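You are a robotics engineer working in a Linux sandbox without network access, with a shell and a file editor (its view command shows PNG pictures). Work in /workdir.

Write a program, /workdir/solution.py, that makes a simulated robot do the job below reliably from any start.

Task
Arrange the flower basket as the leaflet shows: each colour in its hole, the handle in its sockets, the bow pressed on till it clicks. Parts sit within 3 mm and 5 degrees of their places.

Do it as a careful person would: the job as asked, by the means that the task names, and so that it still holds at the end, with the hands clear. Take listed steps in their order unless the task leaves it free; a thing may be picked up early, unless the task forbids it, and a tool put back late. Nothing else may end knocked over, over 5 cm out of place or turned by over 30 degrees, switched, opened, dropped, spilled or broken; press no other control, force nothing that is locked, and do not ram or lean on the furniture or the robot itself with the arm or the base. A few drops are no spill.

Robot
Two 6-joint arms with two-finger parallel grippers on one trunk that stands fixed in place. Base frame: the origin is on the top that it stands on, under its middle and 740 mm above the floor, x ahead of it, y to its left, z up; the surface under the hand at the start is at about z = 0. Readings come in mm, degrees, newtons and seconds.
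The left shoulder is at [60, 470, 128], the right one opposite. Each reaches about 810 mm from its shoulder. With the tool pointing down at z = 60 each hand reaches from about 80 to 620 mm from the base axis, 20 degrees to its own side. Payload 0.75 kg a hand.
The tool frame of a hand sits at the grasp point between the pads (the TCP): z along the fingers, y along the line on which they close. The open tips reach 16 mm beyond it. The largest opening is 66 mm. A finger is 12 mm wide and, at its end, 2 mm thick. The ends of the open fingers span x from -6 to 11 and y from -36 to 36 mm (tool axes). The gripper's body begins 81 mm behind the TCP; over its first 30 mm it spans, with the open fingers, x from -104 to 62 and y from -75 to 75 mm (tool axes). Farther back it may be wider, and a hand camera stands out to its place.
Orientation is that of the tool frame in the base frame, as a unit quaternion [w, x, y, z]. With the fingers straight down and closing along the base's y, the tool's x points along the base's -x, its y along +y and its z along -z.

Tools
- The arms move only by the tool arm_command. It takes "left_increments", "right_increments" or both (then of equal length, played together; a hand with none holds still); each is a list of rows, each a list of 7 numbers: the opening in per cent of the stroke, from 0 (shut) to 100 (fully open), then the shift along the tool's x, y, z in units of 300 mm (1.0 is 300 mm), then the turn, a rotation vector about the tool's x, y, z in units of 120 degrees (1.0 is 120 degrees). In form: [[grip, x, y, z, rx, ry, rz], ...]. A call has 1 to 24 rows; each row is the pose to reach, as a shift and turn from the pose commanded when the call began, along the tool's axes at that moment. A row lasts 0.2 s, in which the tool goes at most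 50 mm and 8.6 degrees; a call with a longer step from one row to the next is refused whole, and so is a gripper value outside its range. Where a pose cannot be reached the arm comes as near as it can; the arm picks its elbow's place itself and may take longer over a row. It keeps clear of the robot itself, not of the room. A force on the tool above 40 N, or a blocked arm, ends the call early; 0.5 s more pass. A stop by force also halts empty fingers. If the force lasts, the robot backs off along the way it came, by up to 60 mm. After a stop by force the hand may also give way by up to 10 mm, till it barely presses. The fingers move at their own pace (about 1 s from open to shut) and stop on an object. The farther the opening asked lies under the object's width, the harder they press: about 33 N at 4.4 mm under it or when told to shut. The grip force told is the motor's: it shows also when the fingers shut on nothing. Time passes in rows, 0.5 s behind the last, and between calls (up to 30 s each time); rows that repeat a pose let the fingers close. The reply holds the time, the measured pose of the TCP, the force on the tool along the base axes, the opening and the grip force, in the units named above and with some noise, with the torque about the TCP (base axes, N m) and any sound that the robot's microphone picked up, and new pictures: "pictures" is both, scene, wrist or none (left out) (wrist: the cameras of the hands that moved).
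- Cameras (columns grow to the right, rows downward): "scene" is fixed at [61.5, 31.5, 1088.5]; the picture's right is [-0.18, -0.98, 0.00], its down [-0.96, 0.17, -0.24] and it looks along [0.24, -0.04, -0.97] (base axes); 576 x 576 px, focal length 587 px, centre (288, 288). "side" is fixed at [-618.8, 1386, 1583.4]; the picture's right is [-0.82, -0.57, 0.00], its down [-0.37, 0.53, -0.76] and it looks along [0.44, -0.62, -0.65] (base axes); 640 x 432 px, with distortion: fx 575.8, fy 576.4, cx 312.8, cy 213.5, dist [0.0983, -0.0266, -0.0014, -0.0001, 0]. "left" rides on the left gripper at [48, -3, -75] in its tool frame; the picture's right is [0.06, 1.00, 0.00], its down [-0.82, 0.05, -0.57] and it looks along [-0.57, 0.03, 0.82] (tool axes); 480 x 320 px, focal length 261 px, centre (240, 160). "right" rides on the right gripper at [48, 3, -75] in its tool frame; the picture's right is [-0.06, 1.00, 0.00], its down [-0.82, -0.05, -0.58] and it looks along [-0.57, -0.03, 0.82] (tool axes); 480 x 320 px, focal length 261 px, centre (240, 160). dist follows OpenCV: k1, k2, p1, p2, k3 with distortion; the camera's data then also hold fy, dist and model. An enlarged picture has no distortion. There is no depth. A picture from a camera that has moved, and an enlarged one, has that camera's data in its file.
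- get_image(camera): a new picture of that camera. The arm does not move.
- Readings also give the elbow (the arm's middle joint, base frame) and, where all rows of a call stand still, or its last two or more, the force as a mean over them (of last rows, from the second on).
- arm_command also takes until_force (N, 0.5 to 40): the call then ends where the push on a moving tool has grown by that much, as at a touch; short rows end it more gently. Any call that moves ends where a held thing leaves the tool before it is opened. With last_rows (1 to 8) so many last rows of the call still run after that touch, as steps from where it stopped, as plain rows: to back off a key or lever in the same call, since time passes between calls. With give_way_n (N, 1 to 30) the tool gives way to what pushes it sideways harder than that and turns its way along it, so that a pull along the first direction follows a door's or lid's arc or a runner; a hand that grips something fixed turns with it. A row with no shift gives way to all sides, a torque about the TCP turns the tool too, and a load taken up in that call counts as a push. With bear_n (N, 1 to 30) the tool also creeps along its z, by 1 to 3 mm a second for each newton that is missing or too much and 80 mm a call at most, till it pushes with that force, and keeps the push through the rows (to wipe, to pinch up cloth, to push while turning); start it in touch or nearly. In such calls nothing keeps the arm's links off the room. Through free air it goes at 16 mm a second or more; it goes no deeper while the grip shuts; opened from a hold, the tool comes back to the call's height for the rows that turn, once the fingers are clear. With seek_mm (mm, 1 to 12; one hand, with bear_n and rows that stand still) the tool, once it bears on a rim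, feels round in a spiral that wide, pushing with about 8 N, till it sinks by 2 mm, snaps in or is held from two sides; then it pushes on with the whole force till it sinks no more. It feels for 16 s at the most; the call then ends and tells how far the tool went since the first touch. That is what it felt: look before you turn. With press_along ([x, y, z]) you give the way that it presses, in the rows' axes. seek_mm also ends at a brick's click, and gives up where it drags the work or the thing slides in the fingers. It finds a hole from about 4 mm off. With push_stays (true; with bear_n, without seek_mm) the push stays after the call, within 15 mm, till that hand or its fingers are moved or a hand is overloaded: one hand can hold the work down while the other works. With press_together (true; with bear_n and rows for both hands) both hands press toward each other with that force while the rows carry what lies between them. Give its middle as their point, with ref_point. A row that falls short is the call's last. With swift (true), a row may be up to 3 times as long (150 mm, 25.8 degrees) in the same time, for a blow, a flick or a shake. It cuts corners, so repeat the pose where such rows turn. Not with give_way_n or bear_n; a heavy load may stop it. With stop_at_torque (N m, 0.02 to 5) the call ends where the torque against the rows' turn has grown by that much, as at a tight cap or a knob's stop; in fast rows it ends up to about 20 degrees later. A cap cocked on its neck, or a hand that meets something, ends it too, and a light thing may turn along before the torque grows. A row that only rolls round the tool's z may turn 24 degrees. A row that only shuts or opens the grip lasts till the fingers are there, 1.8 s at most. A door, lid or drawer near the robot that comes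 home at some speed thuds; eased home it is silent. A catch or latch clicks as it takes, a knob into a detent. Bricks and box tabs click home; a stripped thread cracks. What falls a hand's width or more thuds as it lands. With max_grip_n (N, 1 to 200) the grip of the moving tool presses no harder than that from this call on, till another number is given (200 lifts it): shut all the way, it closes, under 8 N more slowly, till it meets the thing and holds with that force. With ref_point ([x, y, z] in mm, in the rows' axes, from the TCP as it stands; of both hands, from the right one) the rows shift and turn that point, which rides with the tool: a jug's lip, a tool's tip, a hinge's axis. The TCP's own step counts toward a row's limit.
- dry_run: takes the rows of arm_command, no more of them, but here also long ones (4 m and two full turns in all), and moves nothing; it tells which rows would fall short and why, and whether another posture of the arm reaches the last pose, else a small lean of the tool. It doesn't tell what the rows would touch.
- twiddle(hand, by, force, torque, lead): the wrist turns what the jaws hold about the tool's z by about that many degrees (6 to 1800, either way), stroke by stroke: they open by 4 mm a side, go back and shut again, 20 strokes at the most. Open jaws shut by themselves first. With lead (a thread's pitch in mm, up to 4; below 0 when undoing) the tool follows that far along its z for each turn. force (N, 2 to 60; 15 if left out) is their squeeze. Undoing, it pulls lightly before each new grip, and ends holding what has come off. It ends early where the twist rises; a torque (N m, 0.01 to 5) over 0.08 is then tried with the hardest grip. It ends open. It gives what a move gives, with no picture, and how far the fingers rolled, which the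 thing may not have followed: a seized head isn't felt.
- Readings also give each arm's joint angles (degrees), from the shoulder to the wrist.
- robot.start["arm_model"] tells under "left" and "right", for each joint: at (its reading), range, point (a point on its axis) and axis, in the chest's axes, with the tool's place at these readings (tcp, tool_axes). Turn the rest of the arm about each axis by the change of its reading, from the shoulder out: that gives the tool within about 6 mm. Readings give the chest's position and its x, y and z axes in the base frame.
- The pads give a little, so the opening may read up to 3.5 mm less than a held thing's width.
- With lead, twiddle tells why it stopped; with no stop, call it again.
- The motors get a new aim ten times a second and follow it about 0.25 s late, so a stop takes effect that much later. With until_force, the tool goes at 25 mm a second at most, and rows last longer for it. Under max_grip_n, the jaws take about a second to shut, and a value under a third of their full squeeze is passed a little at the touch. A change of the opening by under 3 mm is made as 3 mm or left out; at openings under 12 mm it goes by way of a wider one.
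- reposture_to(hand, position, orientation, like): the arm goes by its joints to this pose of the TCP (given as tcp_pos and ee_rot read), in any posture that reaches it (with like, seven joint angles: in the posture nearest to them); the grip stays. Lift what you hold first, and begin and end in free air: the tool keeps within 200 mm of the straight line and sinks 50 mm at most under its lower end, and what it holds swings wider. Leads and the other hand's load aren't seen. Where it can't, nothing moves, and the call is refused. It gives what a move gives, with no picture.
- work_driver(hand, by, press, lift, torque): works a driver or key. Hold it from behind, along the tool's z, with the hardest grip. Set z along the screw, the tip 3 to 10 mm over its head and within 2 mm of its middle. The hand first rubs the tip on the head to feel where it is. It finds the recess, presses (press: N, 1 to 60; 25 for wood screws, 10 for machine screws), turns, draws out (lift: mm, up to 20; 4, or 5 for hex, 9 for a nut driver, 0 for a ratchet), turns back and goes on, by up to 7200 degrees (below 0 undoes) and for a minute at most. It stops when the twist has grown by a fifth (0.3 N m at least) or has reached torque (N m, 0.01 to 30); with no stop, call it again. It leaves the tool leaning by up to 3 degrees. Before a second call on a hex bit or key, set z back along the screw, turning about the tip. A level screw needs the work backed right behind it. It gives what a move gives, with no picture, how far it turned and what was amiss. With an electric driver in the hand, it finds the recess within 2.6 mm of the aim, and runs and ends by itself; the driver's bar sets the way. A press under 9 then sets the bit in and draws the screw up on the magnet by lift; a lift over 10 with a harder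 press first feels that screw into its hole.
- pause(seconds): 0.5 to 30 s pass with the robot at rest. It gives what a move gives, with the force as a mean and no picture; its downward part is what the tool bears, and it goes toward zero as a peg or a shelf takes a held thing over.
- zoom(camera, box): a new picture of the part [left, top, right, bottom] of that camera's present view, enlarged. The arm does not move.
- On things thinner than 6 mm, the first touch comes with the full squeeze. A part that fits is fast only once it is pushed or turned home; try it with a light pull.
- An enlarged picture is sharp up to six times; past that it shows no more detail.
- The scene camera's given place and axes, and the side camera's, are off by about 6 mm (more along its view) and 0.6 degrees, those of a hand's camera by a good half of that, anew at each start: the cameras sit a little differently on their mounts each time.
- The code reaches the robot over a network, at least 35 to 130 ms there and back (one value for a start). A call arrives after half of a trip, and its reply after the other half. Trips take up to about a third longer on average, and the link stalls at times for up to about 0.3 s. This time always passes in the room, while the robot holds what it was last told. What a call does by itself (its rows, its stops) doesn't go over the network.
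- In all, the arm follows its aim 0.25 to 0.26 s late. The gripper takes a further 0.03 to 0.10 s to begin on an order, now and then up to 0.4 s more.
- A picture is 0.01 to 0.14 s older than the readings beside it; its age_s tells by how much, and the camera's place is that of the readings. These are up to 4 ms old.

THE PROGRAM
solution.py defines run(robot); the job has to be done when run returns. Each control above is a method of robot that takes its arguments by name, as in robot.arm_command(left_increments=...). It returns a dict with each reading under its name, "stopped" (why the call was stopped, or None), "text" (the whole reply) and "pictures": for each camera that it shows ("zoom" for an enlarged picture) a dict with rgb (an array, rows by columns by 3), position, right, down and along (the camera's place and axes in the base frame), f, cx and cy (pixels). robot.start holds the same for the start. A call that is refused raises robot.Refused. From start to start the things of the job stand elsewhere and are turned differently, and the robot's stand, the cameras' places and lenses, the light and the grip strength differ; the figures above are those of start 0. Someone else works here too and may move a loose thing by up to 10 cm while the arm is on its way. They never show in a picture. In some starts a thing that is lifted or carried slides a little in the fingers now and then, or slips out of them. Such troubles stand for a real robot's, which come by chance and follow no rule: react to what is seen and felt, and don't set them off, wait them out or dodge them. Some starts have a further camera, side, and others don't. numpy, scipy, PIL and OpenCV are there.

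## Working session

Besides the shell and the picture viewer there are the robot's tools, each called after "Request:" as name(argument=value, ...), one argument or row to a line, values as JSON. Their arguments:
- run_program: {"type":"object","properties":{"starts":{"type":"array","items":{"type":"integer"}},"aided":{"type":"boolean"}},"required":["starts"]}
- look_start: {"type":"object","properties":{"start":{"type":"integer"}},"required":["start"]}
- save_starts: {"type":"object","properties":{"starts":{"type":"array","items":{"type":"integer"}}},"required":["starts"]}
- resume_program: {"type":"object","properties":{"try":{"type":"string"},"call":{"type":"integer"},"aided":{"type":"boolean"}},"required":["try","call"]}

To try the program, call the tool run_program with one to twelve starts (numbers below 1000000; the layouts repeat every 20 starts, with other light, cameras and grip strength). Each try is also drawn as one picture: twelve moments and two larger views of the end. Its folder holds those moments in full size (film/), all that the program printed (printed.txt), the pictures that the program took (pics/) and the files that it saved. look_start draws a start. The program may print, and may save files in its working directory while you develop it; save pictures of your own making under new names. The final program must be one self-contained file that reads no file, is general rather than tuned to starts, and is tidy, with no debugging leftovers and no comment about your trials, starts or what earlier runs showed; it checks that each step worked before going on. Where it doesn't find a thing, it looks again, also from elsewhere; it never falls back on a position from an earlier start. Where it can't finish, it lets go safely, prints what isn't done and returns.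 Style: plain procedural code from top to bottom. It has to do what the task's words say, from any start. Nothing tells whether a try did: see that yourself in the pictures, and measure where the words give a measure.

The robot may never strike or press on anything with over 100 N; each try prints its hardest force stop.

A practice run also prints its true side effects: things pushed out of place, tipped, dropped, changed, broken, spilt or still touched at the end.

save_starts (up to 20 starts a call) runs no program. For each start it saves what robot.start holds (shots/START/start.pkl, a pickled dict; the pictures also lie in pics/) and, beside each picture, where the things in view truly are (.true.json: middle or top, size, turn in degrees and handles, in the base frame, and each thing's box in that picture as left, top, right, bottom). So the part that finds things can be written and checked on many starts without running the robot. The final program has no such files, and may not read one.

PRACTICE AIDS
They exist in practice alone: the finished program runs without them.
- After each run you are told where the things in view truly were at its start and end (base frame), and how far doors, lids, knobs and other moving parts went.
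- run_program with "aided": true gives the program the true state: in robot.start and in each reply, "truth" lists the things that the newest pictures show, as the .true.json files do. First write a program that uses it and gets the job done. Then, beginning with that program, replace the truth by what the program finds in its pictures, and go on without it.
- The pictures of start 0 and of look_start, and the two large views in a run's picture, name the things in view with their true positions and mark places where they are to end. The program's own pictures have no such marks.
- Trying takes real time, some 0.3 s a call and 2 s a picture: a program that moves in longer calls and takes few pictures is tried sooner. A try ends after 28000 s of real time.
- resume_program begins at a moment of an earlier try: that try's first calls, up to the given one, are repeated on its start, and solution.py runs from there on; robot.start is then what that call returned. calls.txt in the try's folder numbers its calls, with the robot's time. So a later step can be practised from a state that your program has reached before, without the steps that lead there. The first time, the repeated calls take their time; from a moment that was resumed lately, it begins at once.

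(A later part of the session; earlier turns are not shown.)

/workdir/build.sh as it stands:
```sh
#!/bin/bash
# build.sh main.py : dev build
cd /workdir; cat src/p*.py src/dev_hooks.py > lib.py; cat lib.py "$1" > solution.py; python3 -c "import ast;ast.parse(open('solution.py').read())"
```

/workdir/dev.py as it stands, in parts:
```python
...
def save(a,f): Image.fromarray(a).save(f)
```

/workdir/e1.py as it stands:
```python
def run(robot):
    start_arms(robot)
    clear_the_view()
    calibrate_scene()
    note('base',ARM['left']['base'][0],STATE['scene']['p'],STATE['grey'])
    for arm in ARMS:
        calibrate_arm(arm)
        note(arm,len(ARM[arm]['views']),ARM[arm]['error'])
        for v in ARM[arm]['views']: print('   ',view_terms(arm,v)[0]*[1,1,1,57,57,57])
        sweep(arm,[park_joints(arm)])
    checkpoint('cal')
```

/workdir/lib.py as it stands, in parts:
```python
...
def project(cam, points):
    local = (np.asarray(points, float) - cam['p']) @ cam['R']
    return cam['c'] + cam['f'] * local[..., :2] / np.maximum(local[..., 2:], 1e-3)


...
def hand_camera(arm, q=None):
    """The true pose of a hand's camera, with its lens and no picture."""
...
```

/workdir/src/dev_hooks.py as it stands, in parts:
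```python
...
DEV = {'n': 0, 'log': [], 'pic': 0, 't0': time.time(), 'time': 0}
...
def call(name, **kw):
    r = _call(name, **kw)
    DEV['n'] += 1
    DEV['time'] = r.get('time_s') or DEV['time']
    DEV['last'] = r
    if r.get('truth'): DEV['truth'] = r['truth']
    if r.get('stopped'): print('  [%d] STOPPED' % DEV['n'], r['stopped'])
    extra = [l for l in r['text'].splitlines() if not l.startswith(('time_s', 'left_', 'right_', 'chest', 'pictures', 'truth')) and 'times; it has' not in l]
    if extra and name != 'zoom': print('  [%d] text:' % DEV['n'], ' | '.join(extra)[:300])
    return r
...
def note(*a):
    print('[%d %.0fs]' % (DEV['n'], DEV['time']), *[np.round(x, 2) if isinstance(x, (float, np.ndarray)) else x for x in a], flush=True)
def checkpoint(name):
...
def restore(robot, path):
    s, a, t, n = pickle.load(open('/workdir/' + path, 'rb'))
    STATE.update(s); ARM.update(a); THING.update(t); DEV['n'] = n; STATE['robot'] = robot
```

Request:
run_program(
  starts=[7,6,19],
)

```text
start 7: the program ran to its end; ended at 76 s after 54 calls; force stops 0; side effects: none; picture: runs/006_start7/film.png
truly, at the start (base frame, mm): stem block middle [277.0, 265.0, 24.0], turned 103.0 degrees; red bud bunch middle [383.0, 261.0, 14.0], turned -174.0 degrees; yellow bud bunch middle [464.0, -381.0, 14.0], turned -94.0 degrees; blue bud bunch middle [389.0, -375.0, 13.0], turned -150.0 degrees; pink bud bunch middle [382.0, -101.0, 16.0], turned -96.0 degrees; white bud bunch middle [421.0, 225.0, 61.0], turned -90.0 degrees; purple bud bunch middle [421.0, -270.0, 61.0], turned -90.0 degrees; green bud bunch middle [419.0, 334.0, 61.0], turned -90.0 degrees; orange bud bunch middle [421.0, -160.0, 61.0], turned -90.0 degrees; basket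 handle middle [310.0, -245.0, 97.0], turned -90.0 degrees; ribbon bow middle [151.0, -243.0, 8.0], turned -116.0 degrees; cane flower basket middle [345.0, 5.0, 32.0], turned -90.0 degrees; grey parts board middle [345.0, 5.0, 19.0], turned -90.0 degrees
truly, at the end (base frame, mm): stem block middle [277.0, 265.0, 24.0], turned 103.0 degrees; red bud bunch middle [383.0, 261.0, 14.0], turned -174.0 degrees; yellow bud bunch middle [464.0, -381.0, 14.0], turned -94.0 degrees; blue bud bunch middle [389.0, -375.0, 13.0], turned -150.0 degrees; pink bud bunch middle [382.0, -101.0, 16.0], turned -96.0 degrees; white bud bunch middle [421.0, 225.0, 61.0], turned -90.0 degrees; purple bud bunch middle [421.0, -270.0, 61.0], turned -90.0 degrees; green bud bunch middle [419.0, 334.0, 61.0], turned -90.0 degrees; orange bud bunch middle [421.0, -160.0, 61.0], turned -90.0 degrees; basket handle middle [310.0, -245.0, 97.0], turned -90.0 degrees; ribbon bow middle [151.0, -243.0, 8.0], turned -116.0 degrees
10.0, -130.0]
  [30] text: taken
[30 39s] left 11 [ 0.26  0.02 -0.17 -2.78 -1.66  0.22 -3.8   1.41  1.31 -0.14 -0.05 -0.01  2.05 -0.99 -1.37 -0.19 -0.05  0.58  0.02 -0.04  0.01]
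    [-0.13 -0.05  0.04 -0.01  0.01 -0.01]
    [ 0.26  0.01  0.16 -0.01  0.05  0.03]
    [-0.09  0.18 -0.11  0.01 -0.04 -0.  ]
    [ 0.33  0.13  0.01 -0.03  0.04 -0.04]
    [-0.11  0.17 -0.09  0.   -0.04  0.01]
    [-0.64  0.1   0.27 -0.02 -0.15 -0.02]
    [-0.03 -0.13  0.17  0.    0.01  0.04]
    [ 0.24  0.04 -0.01  0.01  0.08  0.03]
    [ 0.12 -0.05 -0.29 -0.02 -0.03 -0.01]
    [-0.08 -0.29 -0.09  0.04  0.02  0.03]
    [ 0.35  0.02  0.24  0.    0.07 -0.04]
  [31] text: left joints allow a turn about the tool's z of: [170.0, -170.0]
  [32] text: right joints allow a turn about the tool's z of: [150.0, -190.0]
  [33] text: taken
  [34] text: right joints allow a turn about the tool's z of: [170.0, -170.0]
  [35] text: taken
  [36] text: right joints allow a turn about the tool's z of: [190.0, -150.0]
  [37] text: taken
  [38] text: right joints allow a turn about the tool's z of: [170.0, -170.0]
  [39] text: taken
  [40] text: right joints allow a turn about the tool's z of: [120.0, -220.0]
  [41] text: taken
  [42] text: right joints allow a turn about the tool's z of: [260.0, -80.0]
  [43] text: taken
  [44] text: right joints allow a turn about the tool's z of: [300.0, -40.0]
  [45] text: taken
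  [46] text: right joints allow a turn about the tool's z of: [220.0, -120.0]
  [47] text: taken
  [48] text: right joints allow a turn about the tool's z of: [130.0, -210.0]
  [49] text: taken
  [50] text: right joints allow a turn about the tool's z of: [70.0, -270.0]
  [51] text: taken
  [52] text: right joints allow a turn about the tool's z of: [130.0, -210.0]
  [53] text: taken
[53 73s] right 11 [-0.15  0.15 -0.31  1.61 -2.31 -3.14 -5.63  0.11  2.96  0.15  0.48 -0.06  0.39 -4.94 -0.88  0.1  -0.37 -0.36  0.02  0.06  0.03]
    [ 0.08 -0.36 -0.29  0.1   0.01 -0.01]
    [-0.28 -0.   -0.19 -0.02  0.02 -0.05]
    [ 0.36  0.27  0.14 -0.1   0.04 -0.06]
    [-0.64  0.91 -0.3  -0.09 -0.1  -0.05]
    [-0.04  0.23  0.12 -0.06 -0.01 -0.01]
    [-0.34 -0.35  0.13  0.03  0.01 -0.03]
    [ 0.46  0.05  0.01 -0.    0.05  0.03]
    [-0.28  0.1   0.24  0.03 -0.09  0.03]
    [ 0.31 -0.47 -0.05  0.08  0.05 -0.02]
    [-0.67 -0.65  0.06  0.11 -0.11  0.04]
    [-0.42  0.14 -0.4  -0.04 -0.08  0.04]
  [54] text: right joints allow a turn about the tool's z of: [170.0, -170.0]
[54 76s] CHECKPOINT cal real 81s

start 6: the program ran to its end; ended at 79 s after 54 calls; force stops 0; side effects: none; picture: runs/006_start6/film.png
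truly, at the start (base frame, mm): stem block middle [307.0, 267.0, 24.0], turned 20.0 degrees; red bud bunch middle [481.0, 186.0, 14.0], turned 34.0 degrees; yellow bud bunch middle [484.0, -322.0, 11.0], turned 90.0 degrees; blue bud bunch middle [387.0, -446.0, 12.0], turned 131.0 degrees; pink bud bunch middle [450.0, 80.0, 14.0], turned -78.0 degrees; white bud bunch middle [421.0, 175.0, 61.0], turned -90.0 degrees; purple bud bunch middle [421.0, -320.0, 61.0], turned -90.0 degrees; green bud bunch middle [419.0, 284.0, 61.0], turned -90.0 degrees; orange bud bunch middle [421.0, -210.0, 61.0], turned -90.0 degrees; basket handle middle [310.0, -295.0, 97.0], turned -90.0 degrees; ribbon bow middle [180.0, -267.0, 10.0], turned -110.0 degrees; cane flower basket middle [345.0, -45.0, 32.0], turned -90.0 degrees; grey parts board middle [345.0, -45.0, 19.0], turned -90.0 degrees; basket leaflet middle [630.0, -45.0, 133.0], turned -90.0 degrees
truly, at the end (base frame, mm): stem block middle [307.0, 267.0, 24.0], turned 20.0 degrees; red bud bunch middle [481.0, 186.0, 14.0], turned 34.0 degrees; yellow bud bunch middle [484.0, -322.0, 11.0], turned 90.0 degrees; blue bud bunch middle [387.0, -446.0, 12.0], turned 131.0 degrees; pink bud bunch middle [450.0, 80.0, 14.0], turned -78.0 degrees; white bud bunch middle [421.0, 175.0, 61.0], turned -90.0 degrees; purple bud bunch middle [421.0, -320.0, 61.0], turned -90.0 degrees; green bud bunch middle [419.0, 284.0, 61.0], turned -90.0 degrees; orange bud bunch middle [421.0, -210.0, 61.0], turned -90.0 degrees; basket handle middle [310.0, -295.0, 97.0], turned -90.0 degrees; ribbon bow middle [180.0, -267.0, 10.0], turned -110.0 degrees; folded teal t-shirt middle [240.0, 870.0, 31.0], turned -89.0 degrees
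   0.27 -0.06 -0.06  0.01]
    [-0.04 -0.26  0.15  0.03  0.02 -0.07]
    [ 0.32 -0.22  0.03  0.04  0.04  0.01]
    [ 0.   -0.19 -0.02  0.02  0.02 -0.04]
    [ 0.09 -0.59 -0.08  0.13 -0.03  0.07]
    [ 0.46 -0.27  0.53  0.03  0.12 -0.06]
  [31] text: left joints allow a turn about the tool's z of: [170.0, -170.0] | head pan, tilt: [-5.7, 48.4]
  [32] text: right joints allow a turn about the tool's z of: [160.0, -180.0] | head pan, tilt: [-5.7, 48.4]
  [33] text: taken
  [34] text: right joints allow a turn about the tool's z of: [180.0, -160.0] | head pan, tilt: [-5.7, 48.4]
  [35] text: taken
  [36] text: right joints allow a turn about the tool's z of: [190.0, -150.0] | head pan, tilt: [-5.7, 48.4]
  [37] text: taken
  [38] text: right joints allow a turn about the tool's z of: [170.0, -170.0] | head pan, tilt: [-5.7, 48.4]
  [39] text: taken
  [40] text: right joints allow a turn about the tool's z of: [130.0, -210.0] | head pan, tilt: [-5.7, 48.4]
  [41] text: taken
  [42] text: right joints allow a turn about the tool's z of: [260.0, -80.0] | head pan, tilt: [-5.7, 48.4]
  [43] text: taken
  [44] text: right joints allow a turn about the tool's z of: [310.0, -30.0] | head pan, tilt: [-5.7, 48.4]
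  [45] text: taken
  [46] text: right joints allow a turn about the tool's z of: [230.0, -110.0] | head pan, tilt: [-5.7, 48.4]
  [47] text: taken
  [48] text: right joints allow a turn about the tool's z of: [140.0, -200.0] | head pan, tilt: [-5.7, 48.4]
  [49] text: taken
  [50] text: right joints allow a turn about the tool's z of: [80.0, -260.0] | head pan, tilt: [-5.7, 48.4]
  [51] text: taken
  [52] text: right joints allow a turn about the tool's z of: [140.0, -200.0] | head pan, tilt: [-5.7, 48.4]
  [53] text: taken
[53 76s] right 11 [ 0.    0.05 -0.44 -0.24  2.03 -1.53 -2.54 -0.57  7.91 -0.08  0.41 -0.02 -1.22 -4.94 -0.85  0.01 -0.06  0.01 -0.    0.1   0.05]
    [ 0.03 -0.12 -0.19  0.05  0.04 -0.03]
    [-0.71 -0.08 -0.13 -0.01 -0.15 -0.  ]
    [-0.17  0.39  0.28 -0.08  0.01  0.  ]
    [ 0.03  0.56  0.05 -0.1   0.04 -0.01]
    [ 0.21 -0.15  0.09 -0.    0.06 -0.08]
    [ 0.   -0.18 -0.1   0.07 -0.01  0.02]
    [ 0.28 -0.03 -0.26  0.    0.09 -0.02]
    [-0.17 -0.16  0.21  0.   -0.06 -0.04]
    [ 0.24 -0.06  0.04  0.04 -0.02 -0.02]
    [-0.17 -0.32 -0.01  0.08 -0.03  0.02]
    [-0.57  0.15 -0.21 -0.08 -0.09  0.1 ]
  [54] text: right joints allow a turn about the tool's z of: [170.0, -170.0] | head pan, tilt: [-5.7, 48.4]
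[54 79s] CHECKPOINT cal real 77s

start 19: the program ran to its end; ended at 76 s after 54 calls; force stops 0; side effects: none; picture: runs/006_start19/film.png
truly, at the start (base frame, mm): stem block middle [282.0, 169.0, 24.0], turned 89.0 degrees; red bud bunch middle [522.0, 323.0, 10.0], turned -14.0 degrees; yellow bud bunch middle [349.0, -396.0, 14.0], turned 143.0 degrees; blue bud bunch middle [373.0, -443.0, 14.0], turned -167.0 degrees; pink bud bunch middle [462.0, -75.0, 14.0], turned -32.0 degrees; white bud bunch middle [421.0, 125.0, 61.0], turned -90.0 degrees; purple bud bunch middle [421.0, -370.0, 61.0], turned -90.0 degrees; green bud bunch middle [419.0, 234.0, 61.0], turned -90.0 degrees; orange bud bunch middle [421.0, -260.0, 61.0], turned -90.0 degrees; basket handle middle [310.0, -345.0, 97.0], turned -90.0 degrees; ribbon bow middle [224.0, -388.0, 14.0], turned -146.0 degrees; cane flower basket middle [345.0, -95.0, 32.0], turned -90.0 degrees; grey parts board middle [345.0, -95.0, 19.0], turned -90.0 degrees
truly, at the end (base frame, mm): stem block middle [282.0, 169.0, 24.0], turned 89.0 degrees; red bud bunch middle [522.0, 323.0, 10.0], turned -14.0 degrees; yellow bud bunch middle [349.0, -396.0, 14.0], turned 143.0 degrees; blue bud bunch middle [373.0, -443.0, 14.0], turned -167.0 degrees; pink bud bunch middle [462.0, -75.0, 14.0], turned -32.0 degrees; white bud bunch middle [421.0, 125.0, 61.0], turned -90.0 degrees; purple bud bunch middle [421.0, -370.0, 61.0], turned -90.0 degrees; green bud bunch middle [419.0, 234.0, 61.0], turned -90.0 degrees; orange bud bunch middle [421.0, -260.0, 61.0], turned -90.0 degrees; basket handle middle [310.0, -345.0, 97.0], turned -90.0 degrees; ribbon bow middle [224.0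, -388.0, 14.0], turned -146.0 degrees
 40s] left 11 [ -0.06   0.06   0.14   0.62   1.7   -2.99   3.81  -0.3   -3.29  -0.06  -0.14  -0.05   3.66 -17.89  -0.55   0.08  -0.15  -0.13   0.01  -0.03   0.2 ]
    [-0.18  0.21 -0.08 -0.06 -0.01 -0.01]
    [ 0.37  0.06 -0.06  0.09  0.09 -0.03]
    [ 0.02  0.15 -0.2  -0.04 -0.04  0.01]
    [0.55 0.3  0.28 0.05 0.07 0.  ]
    [-0.24  0.22  0.01 -0.04 -0.03 -0.02]
    [-0.4   0.03  0.11 -0.01 -0.09  0.02]
    [ 0.16 -0.06  0.11 -0.02  0.07  0.05]
    [ 0.15 -0.18  0.04  0.03  0.05 -0.06]
    [-0.21 -0.29  0.05  0.03 -0.05  0.01]
    [-0.07  0.06 -0.2   0.01 -0.02 -0.01]
    [ 0.11 -0.14  0.13 -0.03  0.01  0.01]
  [31] text: left joints allow a turn about the tool's z of: [170.0, -170.0]
  [32] text: right joints allow a turn about the tool's z of: [170.0, -170.0]
  [33] text: taken
  [34] text: right joints allow a turn about the tool's z of: [190.0, -150.0]
  [35] text: taken
  [36] text: right joints allow a turn about the tool's z of: [200.0, -140.0]
  [37] text: taken
  [38] text: right joints allow a turn about the tool's z of: [180.0, -160.0]
  [39] text: taken
  [40] text: right joints allow a turn about the tool's z of: [140.0, -200.0]
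  [41] text: taken
  [42] text: right joints allow a turn about the tool's z of: [270.0, -70.0]
  [43] text: taken
  [44] text: right joints allow a turn about the tool's z of: [320.0, -20.0]
  [45] text: taken
  [46] text: right joints allow a turn about the tool's z of: [240.0, -100.0]
  [47] text: taken
  [48] text: right joints allow a turn about the tool's z of: [150.0, -190.0]
  [49] text: taken
  [50] text: right joints allow a turn about the tool's z of: [90.0, -250.0]
  [51] text: taken
  [52] text: right joints allow a turn about the tool's z of: [150.0, -190.0]
  [53] text: taken
[53 74s] right 11 [ -0.05  -0.37  -0.12   0.88  -0.57   2.31  -2.67   2.66  -0.23   0.04  -0.05   0.01  -4.23 -18.52  -0.5    0.18  -0.05  -0.13   0.04   0.07   0.24]
    [-0.17 -0.14 -0.14 -0.04 -0.07 -0.04]
    [-0.29 -0.02  0.02  0.02 -0.07  0.01]
    [ 0.45  0.29  0.36 -0.02  0.03 -0.23]
    [-0.34  0.17 -0.15 -0.07  0.02 -0.01]
    [ 0.22  0.22  0.07 -0.03  0.03  0.  ]
    [-0.12 -0.09  0.17  0.05 -0.01  0.02]
    [ 0.03  0.34  0.02 -0.07  0.01 -0.06]
    [-0.05 -0.03  0.14 -0.01  0.01  0.06]
    [ 0.16 -0.33 -0.06  0.07  0.05  0.03]
    [-0.42 -0.27 -0.03  0.04 -0.08  0.11]
    [-0.37  0.18 -0.28  0.   -0.09 -0.06]
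  [54] text: right joints allow a turn about the tool's z of: [170.0, -170.0]
[54 76s] CHECKPOINT cal real 78s
```

```bash
cd /workdir; for d in $(ls -d runs/* | tail -3); do echo $d; grep -v '^    ' $d/printed.txt | cut -c1-250; done; grep '^    ' $d/printed.txt
```

```text
runs/006_start19
  [2] text: left joints allow a turn about the tool's z of: [170.0, -170.0]
  [4] text: right joints allow a turn about the tool's z of: [170.0, -170.0]
  [5] text: taken
[8 6s] base [-282.  582.  128.] [-118.58  217.79 1134.68] [112. 121. 129.]
  [9] text: left joints allow a turn about the tool's z of: [210.0, -140.0]
  [10] text: taken
  [11] text: left joints allow a turn about the tool's z of: [170.0, -170.0]
  [12] text: taken
  [13] text: left joints allow a turn about the tool's z of: [150.0, -190.0]
  [14] text: taken
  [15] text: left joints allow a turn about the tool's z of: [170.0, -170.0]
  [16] text: taken
  [17] text: left joints allow a turn about the tool's z of: [220.0, -120.0]
  [18] text: taken
  [19] text: left joints allow a turn about the tool's z of: [80.0, -260.0]
  [20] text: taken
  [21] text: left joints allow a turn about the tool's z of: [50.0, -290.0]
  [22] text: taken
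  [23] text: left joints allow a turn about the tool's z of: [120.0, -220.0]
  [24] text: taken
  [25] text: left joints allow a turn about the tool's z of: [210.0, -130.0]
  [26] text: taken
  [27] text: left joints allow a turn about the tool's z of: [280.0, -70.0]
  [28] text: taken
  [29] text: left joints allow a turn about the tool's z of: [220.0, -120.0]
  [30] text: taken
[30 40s] left 11 [ -0.06   0.06   0.14   0.62   1.7   -2.99   3.81  -0.3   -3.29  -0.06  -0.14  -0.05   3.66 -17.89  -0.55   0.08  -0.15  -0.13   0.01  -0.03   0.2 ]
  [31] text: left joints allow a turn about the tool's z of: [170.0, -170.0]
  [32] text: right joints allow a turn about the tool's z of: [170.0, -170.0]
  [33] text: taken
  [34] text: right joints allow a turn about the tool's z of: [190.0, -150.0]
  [35] text: taken
  [36] text: right joints allow a turn about the tool's z of: [200.0, -140.0]
  [37] text: taken
  [38] text: right joints allow a turn about the tool's z of: [180.0, -160.0]
  [39] text: taken
  [40] text: right joints allow a turn about the tool's z of: [140.0, -200.0]
  [41] text: taken
  [42] text: right joints allow a turn about the tool's z of: [270.0, -70.0]
  [43] text: taken
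  [44] text: right joints allow a turn about the tool's z of: [320.0, -20.0]
  [45] text: taken
  [46] text: right joints allow a turn about the tool's z of: [240.0, -100.0]
  [47] text: taken
  [48] text: right joints allow a turn about the tool's z of: [150.0, -190.0]
  [49] text: taken
  [50] text: right joints allow a turn about the tool's z of: [90.0, -250.0]
  [51] text: taken
  [52] text: right joints allow a turn about the tool's z of: [150.0, -190.0]
  [53] text: taken
[53 74s] right 11 [ -0.05  -0.37  -0.12   0.88  -0.57   2.31  -2.67   2.66  -0.23   0.04  -0.05   0.01  -4.23 -18.52  -0.5    0.18  -0.05  -0.13   0.04   0.07   0.24]
  [54] text: right joints allow a turn about the tool's z of: [170.0, -170.0]
[54 76s] CHECKPOINT cal real 78s
runs/006_start6
  [1] text: head pan, tilt: [-5.7, 48.4]
  [2] text: left joints allow a turn about the tool's z of: [170.0, -170.0] | head pan, tilt: [-5.7, 48.4]
  [3] text: head pan, tilt: [-5.7, 48.4]
  [4] text: right joints allow a turn about the tool's z of: [170.0, -170.0] | head pan, tilt: [-5.7, 48.4]
  [5] text: taken
[8 8s] base [-278.  520.  128.] [-416.19   35.63  659.33] [104. 107. 106.]
  [9] text: left joints allow a turn about the tool's z of: [200.0, -140.0] | head pan, tilt: [-5.7, 48.4]
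  [10] text: taken
  [11] text: left joints allow a turn about the tool's z of: [170.0, -170.0] | head pan, tilt: [-5.7, 48.4]
  [12] text: taken
  [13] text: left joints allow a turn about the tool's z of: [150.0, -190.0] | head pan, tilt: [-5.7, 48.4]
  [14] text: taken
  [15] text: left joints allow a turn about the tool's z of: [170.0, -170.0] | head pan, tilt: [-5.7, 48.4]
  [16] text: taken
  [17] text: left joints allow a turn about the tool's z of: [220.0, -130.0] | head pan, tilt: [-5.7, 48.4]
  [18] text: taken
  [19] text: left joints allow a turn about the tool's z of: [80.0, -260.0] | head pan, tilt: [-5.7, 48.4]
  [20] text: taken
  [21] text: left joints allow a turn about the tool's z of: [40.0, -300.0] | head pan, tilt: [-5.7, 48.4]
  [22] text: taken
  [23] text: left joints allow a turn about the tool's z of: [120.0, -220.0] | head pan, tilt: [-5.7, 48.4]
  [24] text: taken
  [25] text: left joints allow a turn about the tool's z of: [210.0, -130.0] | head pan, tilt: [-5.7, 48.4]
  [26] text: taken
  [27] text: left joints allow a turn about the tool's z of: [270.0, -70.0] | head pan, tilt: [-5.7, 48.4]
  [28] text: taken
  [29] text: left joints allow a turn about the tool's z of: [220.0, -130.0] | head pan, tilt: [-5.7, 48.4]
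  [30] text: taken
[30 42s] left 11 [  0.31  -0.36   0.29  -2.99  -1.73  -2.96   0.62   5.02  -4.81   0.07  -0.17  -0.11 -11.57  -3.22   0.8   -0.11   0.21   0.7   -0.02  -0.     0.11]
  [31] text: left joints allow a turn about the tool's z of: [170.0, -170.0] | head pan, tilt: [-5.7, 48.4]
  [32] text: right joints allow a turn about the tool's z of: [160.0, -180.0] | head pan, tilt: [-5.7, 48.4]
  [33] text: taken
  [34] text: right joints allow a turn about the tool's z of: [180.0, -160.0] | head pan, tilt: [-5.7, 48.4]
  [35] text: taken
  [36] text: right joints allow a turn about the tool's z of: [190.0, -150.0] | head pan, tilt: [-5.7, 48.4]
  [37] text: taken
  [38] text: right joints allow a turn about the tool's z of: [170.0, -170.0] | head pan, tilt: [-5.7, 48.4]
  [39] text: taken
  [40] text: right joints allow a turn about the tool's z of: [130.0, -210.0] | head pan, tilt: [-5.7, 48.4]
  [41] text: taken
  [42] text: right joints allow a turn about the tool's z of: [260.0, -80.0] | head pan, tilt: [-5.7, 48.4]
  [43] text: taken
  [44] text: right joints allow a turn about the tool's z of: [310.0, -30.0] | head pan, tilt: [-5.7, 48.4]
  [45] text: taken
  [46] text: right joints allow a turn about the tool's z of: [230.0, -110.0] | head pan, tilt: [-5.7, 48.4]
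  [47] text: taken
  [48] text: right joints allow a turn about the tool's z of: [140.0, -200.0] | head pan, tilt: [-5.7, 48.4]
  [49] text: taken
  [50] text: right joints allow a turn about the tool's z of: [80.0, -260.0] | head pan, tilt: [-5.7, 48.4]
  [51] text: taken
  [52] text: right joints allow a turn about the tool's z of: [140.0, -200.0] | head pan, tilt: [-5.7, 48.4]
  [53] text: taken
[53 76s] right 11 [ 0.    0.05 -0.44 -0.24  2.03 -1.53 -2.54 -0.57  7.91 -0.08  0.41 -0.02 -1.22 -4.94 -0.85  0.01 -0.06  0.01 -0.    0.1   0.05]
  [54] text: right joints allow a turn about the tool's z of: [170.0, -170.0] | head pan, tilt: [-5.7, 48.4]
[54 79s] CHECKPOINT cal real 77s
runs/006_start7
  [2] text: left joints allow a turn about the tool's z of: [170.0, -170.0]
  [4] text: right joints allow a turn about the tool's z of: [170.0, -170.0]
  [5] text: taken
[8 6s] base [-294.  468.  128.] [ 134.23   29.71 1127.63] [102. 101. 100.]
  [9] text: left joints allow a turn about the tool's z of: [190.0, -150.0]
  [10] text: taken
  [11] text: left joints allow a turn about the tool's z of: [170.0, -180.0]
  [12] text: taken
  [13] text: left joints allow a turn about the tool's z of: [150.0, -190.0]
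  [14] text: taken
  [15] text: left joints allow a turn about the tool's z of: [170.0, -170.0]
  [16] text: taken
  [17] text: left joints allow a turn about the tool's z of: [210.0, -130.0]
  [18] text: taken
  [19] text: left joints allow a turn about the tool's z of: [80.0, -260.0]
  [20] text: taken
  [21] text: left joints allow a turn about the tool's z of: [40.0, -300.0]
  [22] text: taken
  [23] text: left joints allow a turn about the tool's z of: [120.0, -220.0]
  [24] text: taken
  [25] text: left joints allow a turn about the tool's z of: [200.0, -140.0]
  [26] text: taken
  [27] text: left joints allow a turn about the tool's z of: [270.0, -70.0]
  [28] text: taken
  [29] text: left joints allow a turn about the tool's z of: [210.0, -130.0]
  [30] text: taken
[30 39s] left 11 [ 0.26  0.02 -0.17 -2.78 -1.66  0.22 -3.8   1.41  1.31 -0.14 -0.05 -0.01  2.05 -0.99 -1.37 -0.19 -0.05  0.58  0.02 -0.04  0.01]
  [31] text: left joints allow a turn about the tool's z of: [170.0, -170.0]
  [32] text: right joints allow a turn about the tool's z of: [150.0, -190.0]
  [33] text: taken
  [34] text: right joints allow a turn about the tool's z of: [170.0, -170.0]
  [35] text: taken
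  [36] text: right joints allow a turn about the tool's z of: [190.0, -150.0]
  [37] text: taken
  [38] text: right joints allow a turn about the tool's z of: [170.0, -170.0]
  [39] text: taken
  [40] text: right joints allow a turn about the tool's z of: [120.0, -220.0]
  [41] text: taken
  [42] text: right joints allow a turn about the tool's z of: [260.0, -80.0]
  [43] text: taken
  [44] text: right joints allow a turn about the tool's z of: [300.0, -40.0]
  [45] text: taken
  [46] text: right joints allow a turn about the tool's z of: [220.0, -120.0]
  [47] text: taken
  [48] text: right joints allow a turn about the tool's z of: [130.0, -210.0]
  [49] text: taken
  [50] text: right joints allow a turn about the tool's z of: [70.0, -270.0]
  [51] text: taken
  [52] text: right joints allow a turn about the tool's z of: [130.0, -210.0]
  [53] text: taken
[53 73s] right 11 [-0.15  0.15 -0.31  1.61 -2.31 -3.14 -5.63  0.11  2.96  0.15  0.48 -0.06  0.39 -4.94 -0.88  0.1  -0.37 -0.36  0.02  0.06  0.03]
  [54] text: right joints allow a turn about the tool's z of: [170.0, -170.0]
[54 76s] CHECKPOINT cal real 81s
    [-0.13 -0.05  0.04 -0.01  0.01 -0.01]
    [ 0.26  0.01  0.16 -0.01  0.05  0.03]
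    [-0.09  0.18 -0.11  0.01 -0.04 -0.  ]
    [ 0.33  0.13  0.01 -0.03  0.04 -0.04]
    [-0.11  0.17 -0.09  0.   -0.04  0.01]
    [-0.64  0.1   0.27 -0.02 -0.15 -0.02]
    [-0.03 -0.13  0.17  0.    0.01  0.04]
    [ 0.24  0.04 -0.01  0.01  0.08  0.03]
    [ 0.12 -0.05 -0.29 -0.02 -0.03 -0.01]
    [-0.08 -0.29 -0.09  0.04  0.02  0.03]
    [ 0.35  0.02  0.24  0.    0.07 -0.04]
    [ 0.08 -0.36 -0.29  0.1   0.01 -0.01]
    [-0.28 -0.   -0.19 -0.02  0.02 -0.05]
    [ 0.36  0.27  0.14 -0.1   0.04 -0.06]
    [-0.64  0.91 -0.3  -0.09 -0.1  -0.05]
    [-0.04  0.23  0.12 -0.06 -0.01 -0.01]
    [-0.34 -0.35  0.13  0.03  0.01 -0.03]
    [ 0.46  0.05  0.01 -0.    0.05  0.03]
    [-0.28  0.1   0.24  0.03 -0.09  0.03]
    [ 0.31 -0.47 -0.05  0.08  0.05 -0.02]
    [-0.67 -0.65  0.06  0.11 -0.11  0.04]
    [-0.42  0.14 -0.4  -0.04 -0.08  0.04]
```

```bash
cd /workdir; python3 - <<'EOF'
import re
s=open('src/dev_hooks.py').read()
s=s.replace("""    extra = [l for l in r['text'].splitlines() if not l.startswith(('time_s', 'left_', 'right_', 'chest', 'pictures', 'truth')) and 'times; it has' not in l]
    if extra and name != 'zoom': print('  [%d] text:' % DEV['n'], ' | '.join(extra)[:300])""",
"""    extra = [l for l in r['text'].splitlines() if not l.startswith(('time_s', 'left_', 'right_', 'chest', 'pictures', 'truth', 'taken', 'head pan')) and 'joints allow' not in l]
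    if extra and name != 'zoom': note('text:', ' | '.join(extra)[:400])""")
s=s.replace("print('  [%d] STOPPED' % DEV['n'], r['stopped'])","note('STOPPED', r['stopped'])")
s=s.replace("for x in a], flush=True)","for x in a], file=open('log.txt', 'a'))")
open('src/dev_hooks.py','w').write(s)
EOF
cat > dv.py <<'EOF'
from lib import *
import glob, json
from PIL import Image
def loadcam(f):
    c=pickle.load(open(f,'rb')); c['rgb']=np.ascontiguousarray(cv2.imdecode(c['rgb'],1)[...,::-1]); return c
def cam_of(run,n): return loadcam(glob.glob(f'/workdir/runs/{run}*/cams/%04d.pkl'%n)[0])
def cams(run): return [loadcam(f) for f in sorted(glob.glob(f'/workdir/runs/{run}*/cams/*.pkl'))]
def ck(run,name): restore(None,glob.glob(f'/workdir/runs/{run}*/ck_{name}.pkl')[0][9:])
def scaled(c,s):
    return dict(c,rgb=cv2.resize(c['rgb'],None,fx=s,fy=s,interpolation=cv2.INTER_CUBIC if s>1 else cv2.INTER_AREA),f=c['f']*s,c=(c['c']+.5)*s-.5)
def dots(c,P,col=(255,0,0),r=2):
    for u in np.reshape(project(c,P),(-1,2)):
        if abs(u).max()<5000: cv2.circle(c['rgb'],(int(u[0]*16),int(u[1]*16)),int(r*16),col,-1,cv2.LINE_AA,4)
    return c
def poly(c,P,col=(255,0,0),closed=False):
    cv2.polylines(c['rgb'],[np.clip(project(c,P)*16,-1e6,1e6).astype(np.int32)],closed,col,1,cv2.LINE_AA,4); return c
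def label(im,t):
    cv2.putText(im,str(t),(3,14),0,.5,(0,0,0),3);cv2.putText(im,str(t),(3,14),0,.5,(255,255,0),1); return im
def sheet(ims,cols=3,out='/workdir/pics/a.png',w=None):
    ims=[label(i['rgb'].copy(),'%s %s'%(i.get('id',''),i.get('tag',''))) if isinstance(i,dict) else i for i in ims]
    if w: ims=[cv2.resize(i,(w,int(i.shape[0]*w/i.shape[1])),interpolation=cv2.INTER_AREA) for i in ims]
    w=max(i.shape[1] for i in ims); rows=[]
    for k in range(0,len(ims),cols):
        h=max(i.shape[0] for i in ims[k:k+cols]); R=np.zeros((h,w*cols,3),np.uint8)
        for j,i in enumerate(ims[k:k+cols]): R[:i.shape[0],j*w:j*w+i.shape[1]]=i
        rows.append(R)
    Image.fromarray(np.vstack(rows)).save(out)
EOF
./build.sh e1.py; python3 -c "
from dv import *
ims=[]
for run in ['006_start7','006_start6','006_start19']:
    ck(run,'cal')
    for a,n in(('left',9),('right',32)):
        c=cam_of(run,n); c=scaled(dict(hand_camera(a),rgb=c['rgb']),3); p,R=c['tool']
        dots(c,[p+R@[x,y,z] for x in(-6,6) for y in(-33,33) for z in(16,)],r=2)
        ims.append(np.hstack([c['rgb'][220:460,300:560],c['rgb'][220:460,900:1160]]))
sheet(ims,2)"
```

```text
Traceback (most recent call last):
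  File "<string>", line 7, in <module>
    c=cam_of(run,n); c=scaled(dict(hand_camera(a),rgb=c['rgb']),3); p,R=c['tool']
  File "/workdir/dv.py", line 6, in cam_of
    def cam_of(run,n): return loadcam(glob.glob(f'/workdir/runs/{run}*/cams/%04d.pkl'%n)[0])
                                      ~~~~~~~~~~~~~~~~~~~~~~~~~~~~~~~~~~~~~~~~~~~~~~~~~~^^^
IndexError: list index out of range
```

View /workdir/pics/a.png

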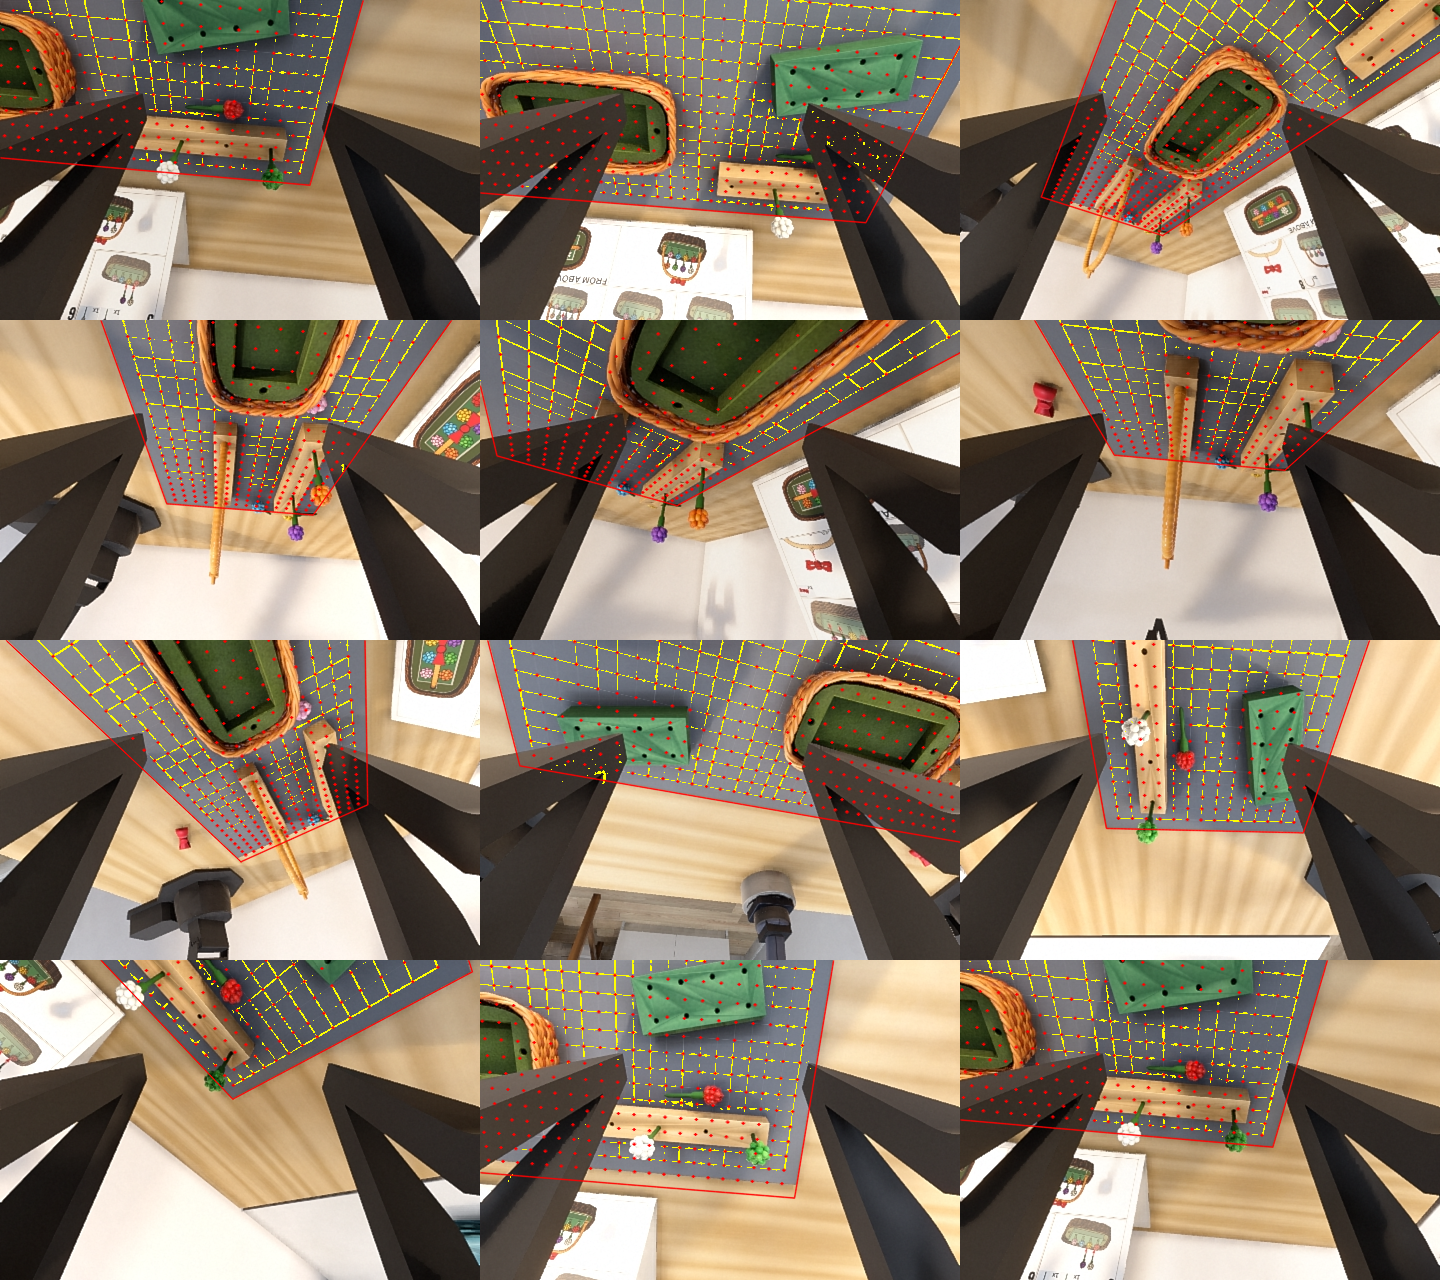

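```bash
cd /workdir && ls && cat build.sh && cat e1.py && wc -l src/*.py
```

```text
all.txt
build.sh
dev.py
dv.py
e1.py
explib.py
kin.py
lib.py
mont.py
obs.pkl
pics
runs
shots
solution.py
src
start0
t1.py
t2.py
t3.py
t4.py
vis.py
#!/bin/bash
# build.sh main.py : dev build
cd /workdir; cat src/p*.py src/dev_hooks.py > lib.py; cat lib.py "$1" > solution.py; python3 -c "import ast;ast.parse(open('solution.py').read())"
def run(robot):
    start_arms(robot)
    clear_the_view()
    calibrate_scene()
    note('base',ARM['left']['base'][0],STATE['scene']['p'],STATE['grey'])
    for arm in ARMS:
        calibrate_arm(arm)
        note(arm,len(ARM[arm]['views']),ARM[arm]['error'])
        for v in ARM[arm]['views']: print('   ',view_terms(arm,v)[0]*[1,1,1,57,57,57])
        sweep(arm,[park_joints(arm)])
    checkpoint('cal')
   30 src/dev_hooks.py
  180 src/p0_base.py
  150 src/p1_motion.py
  361 src/p2_camera.py
  721 total
```

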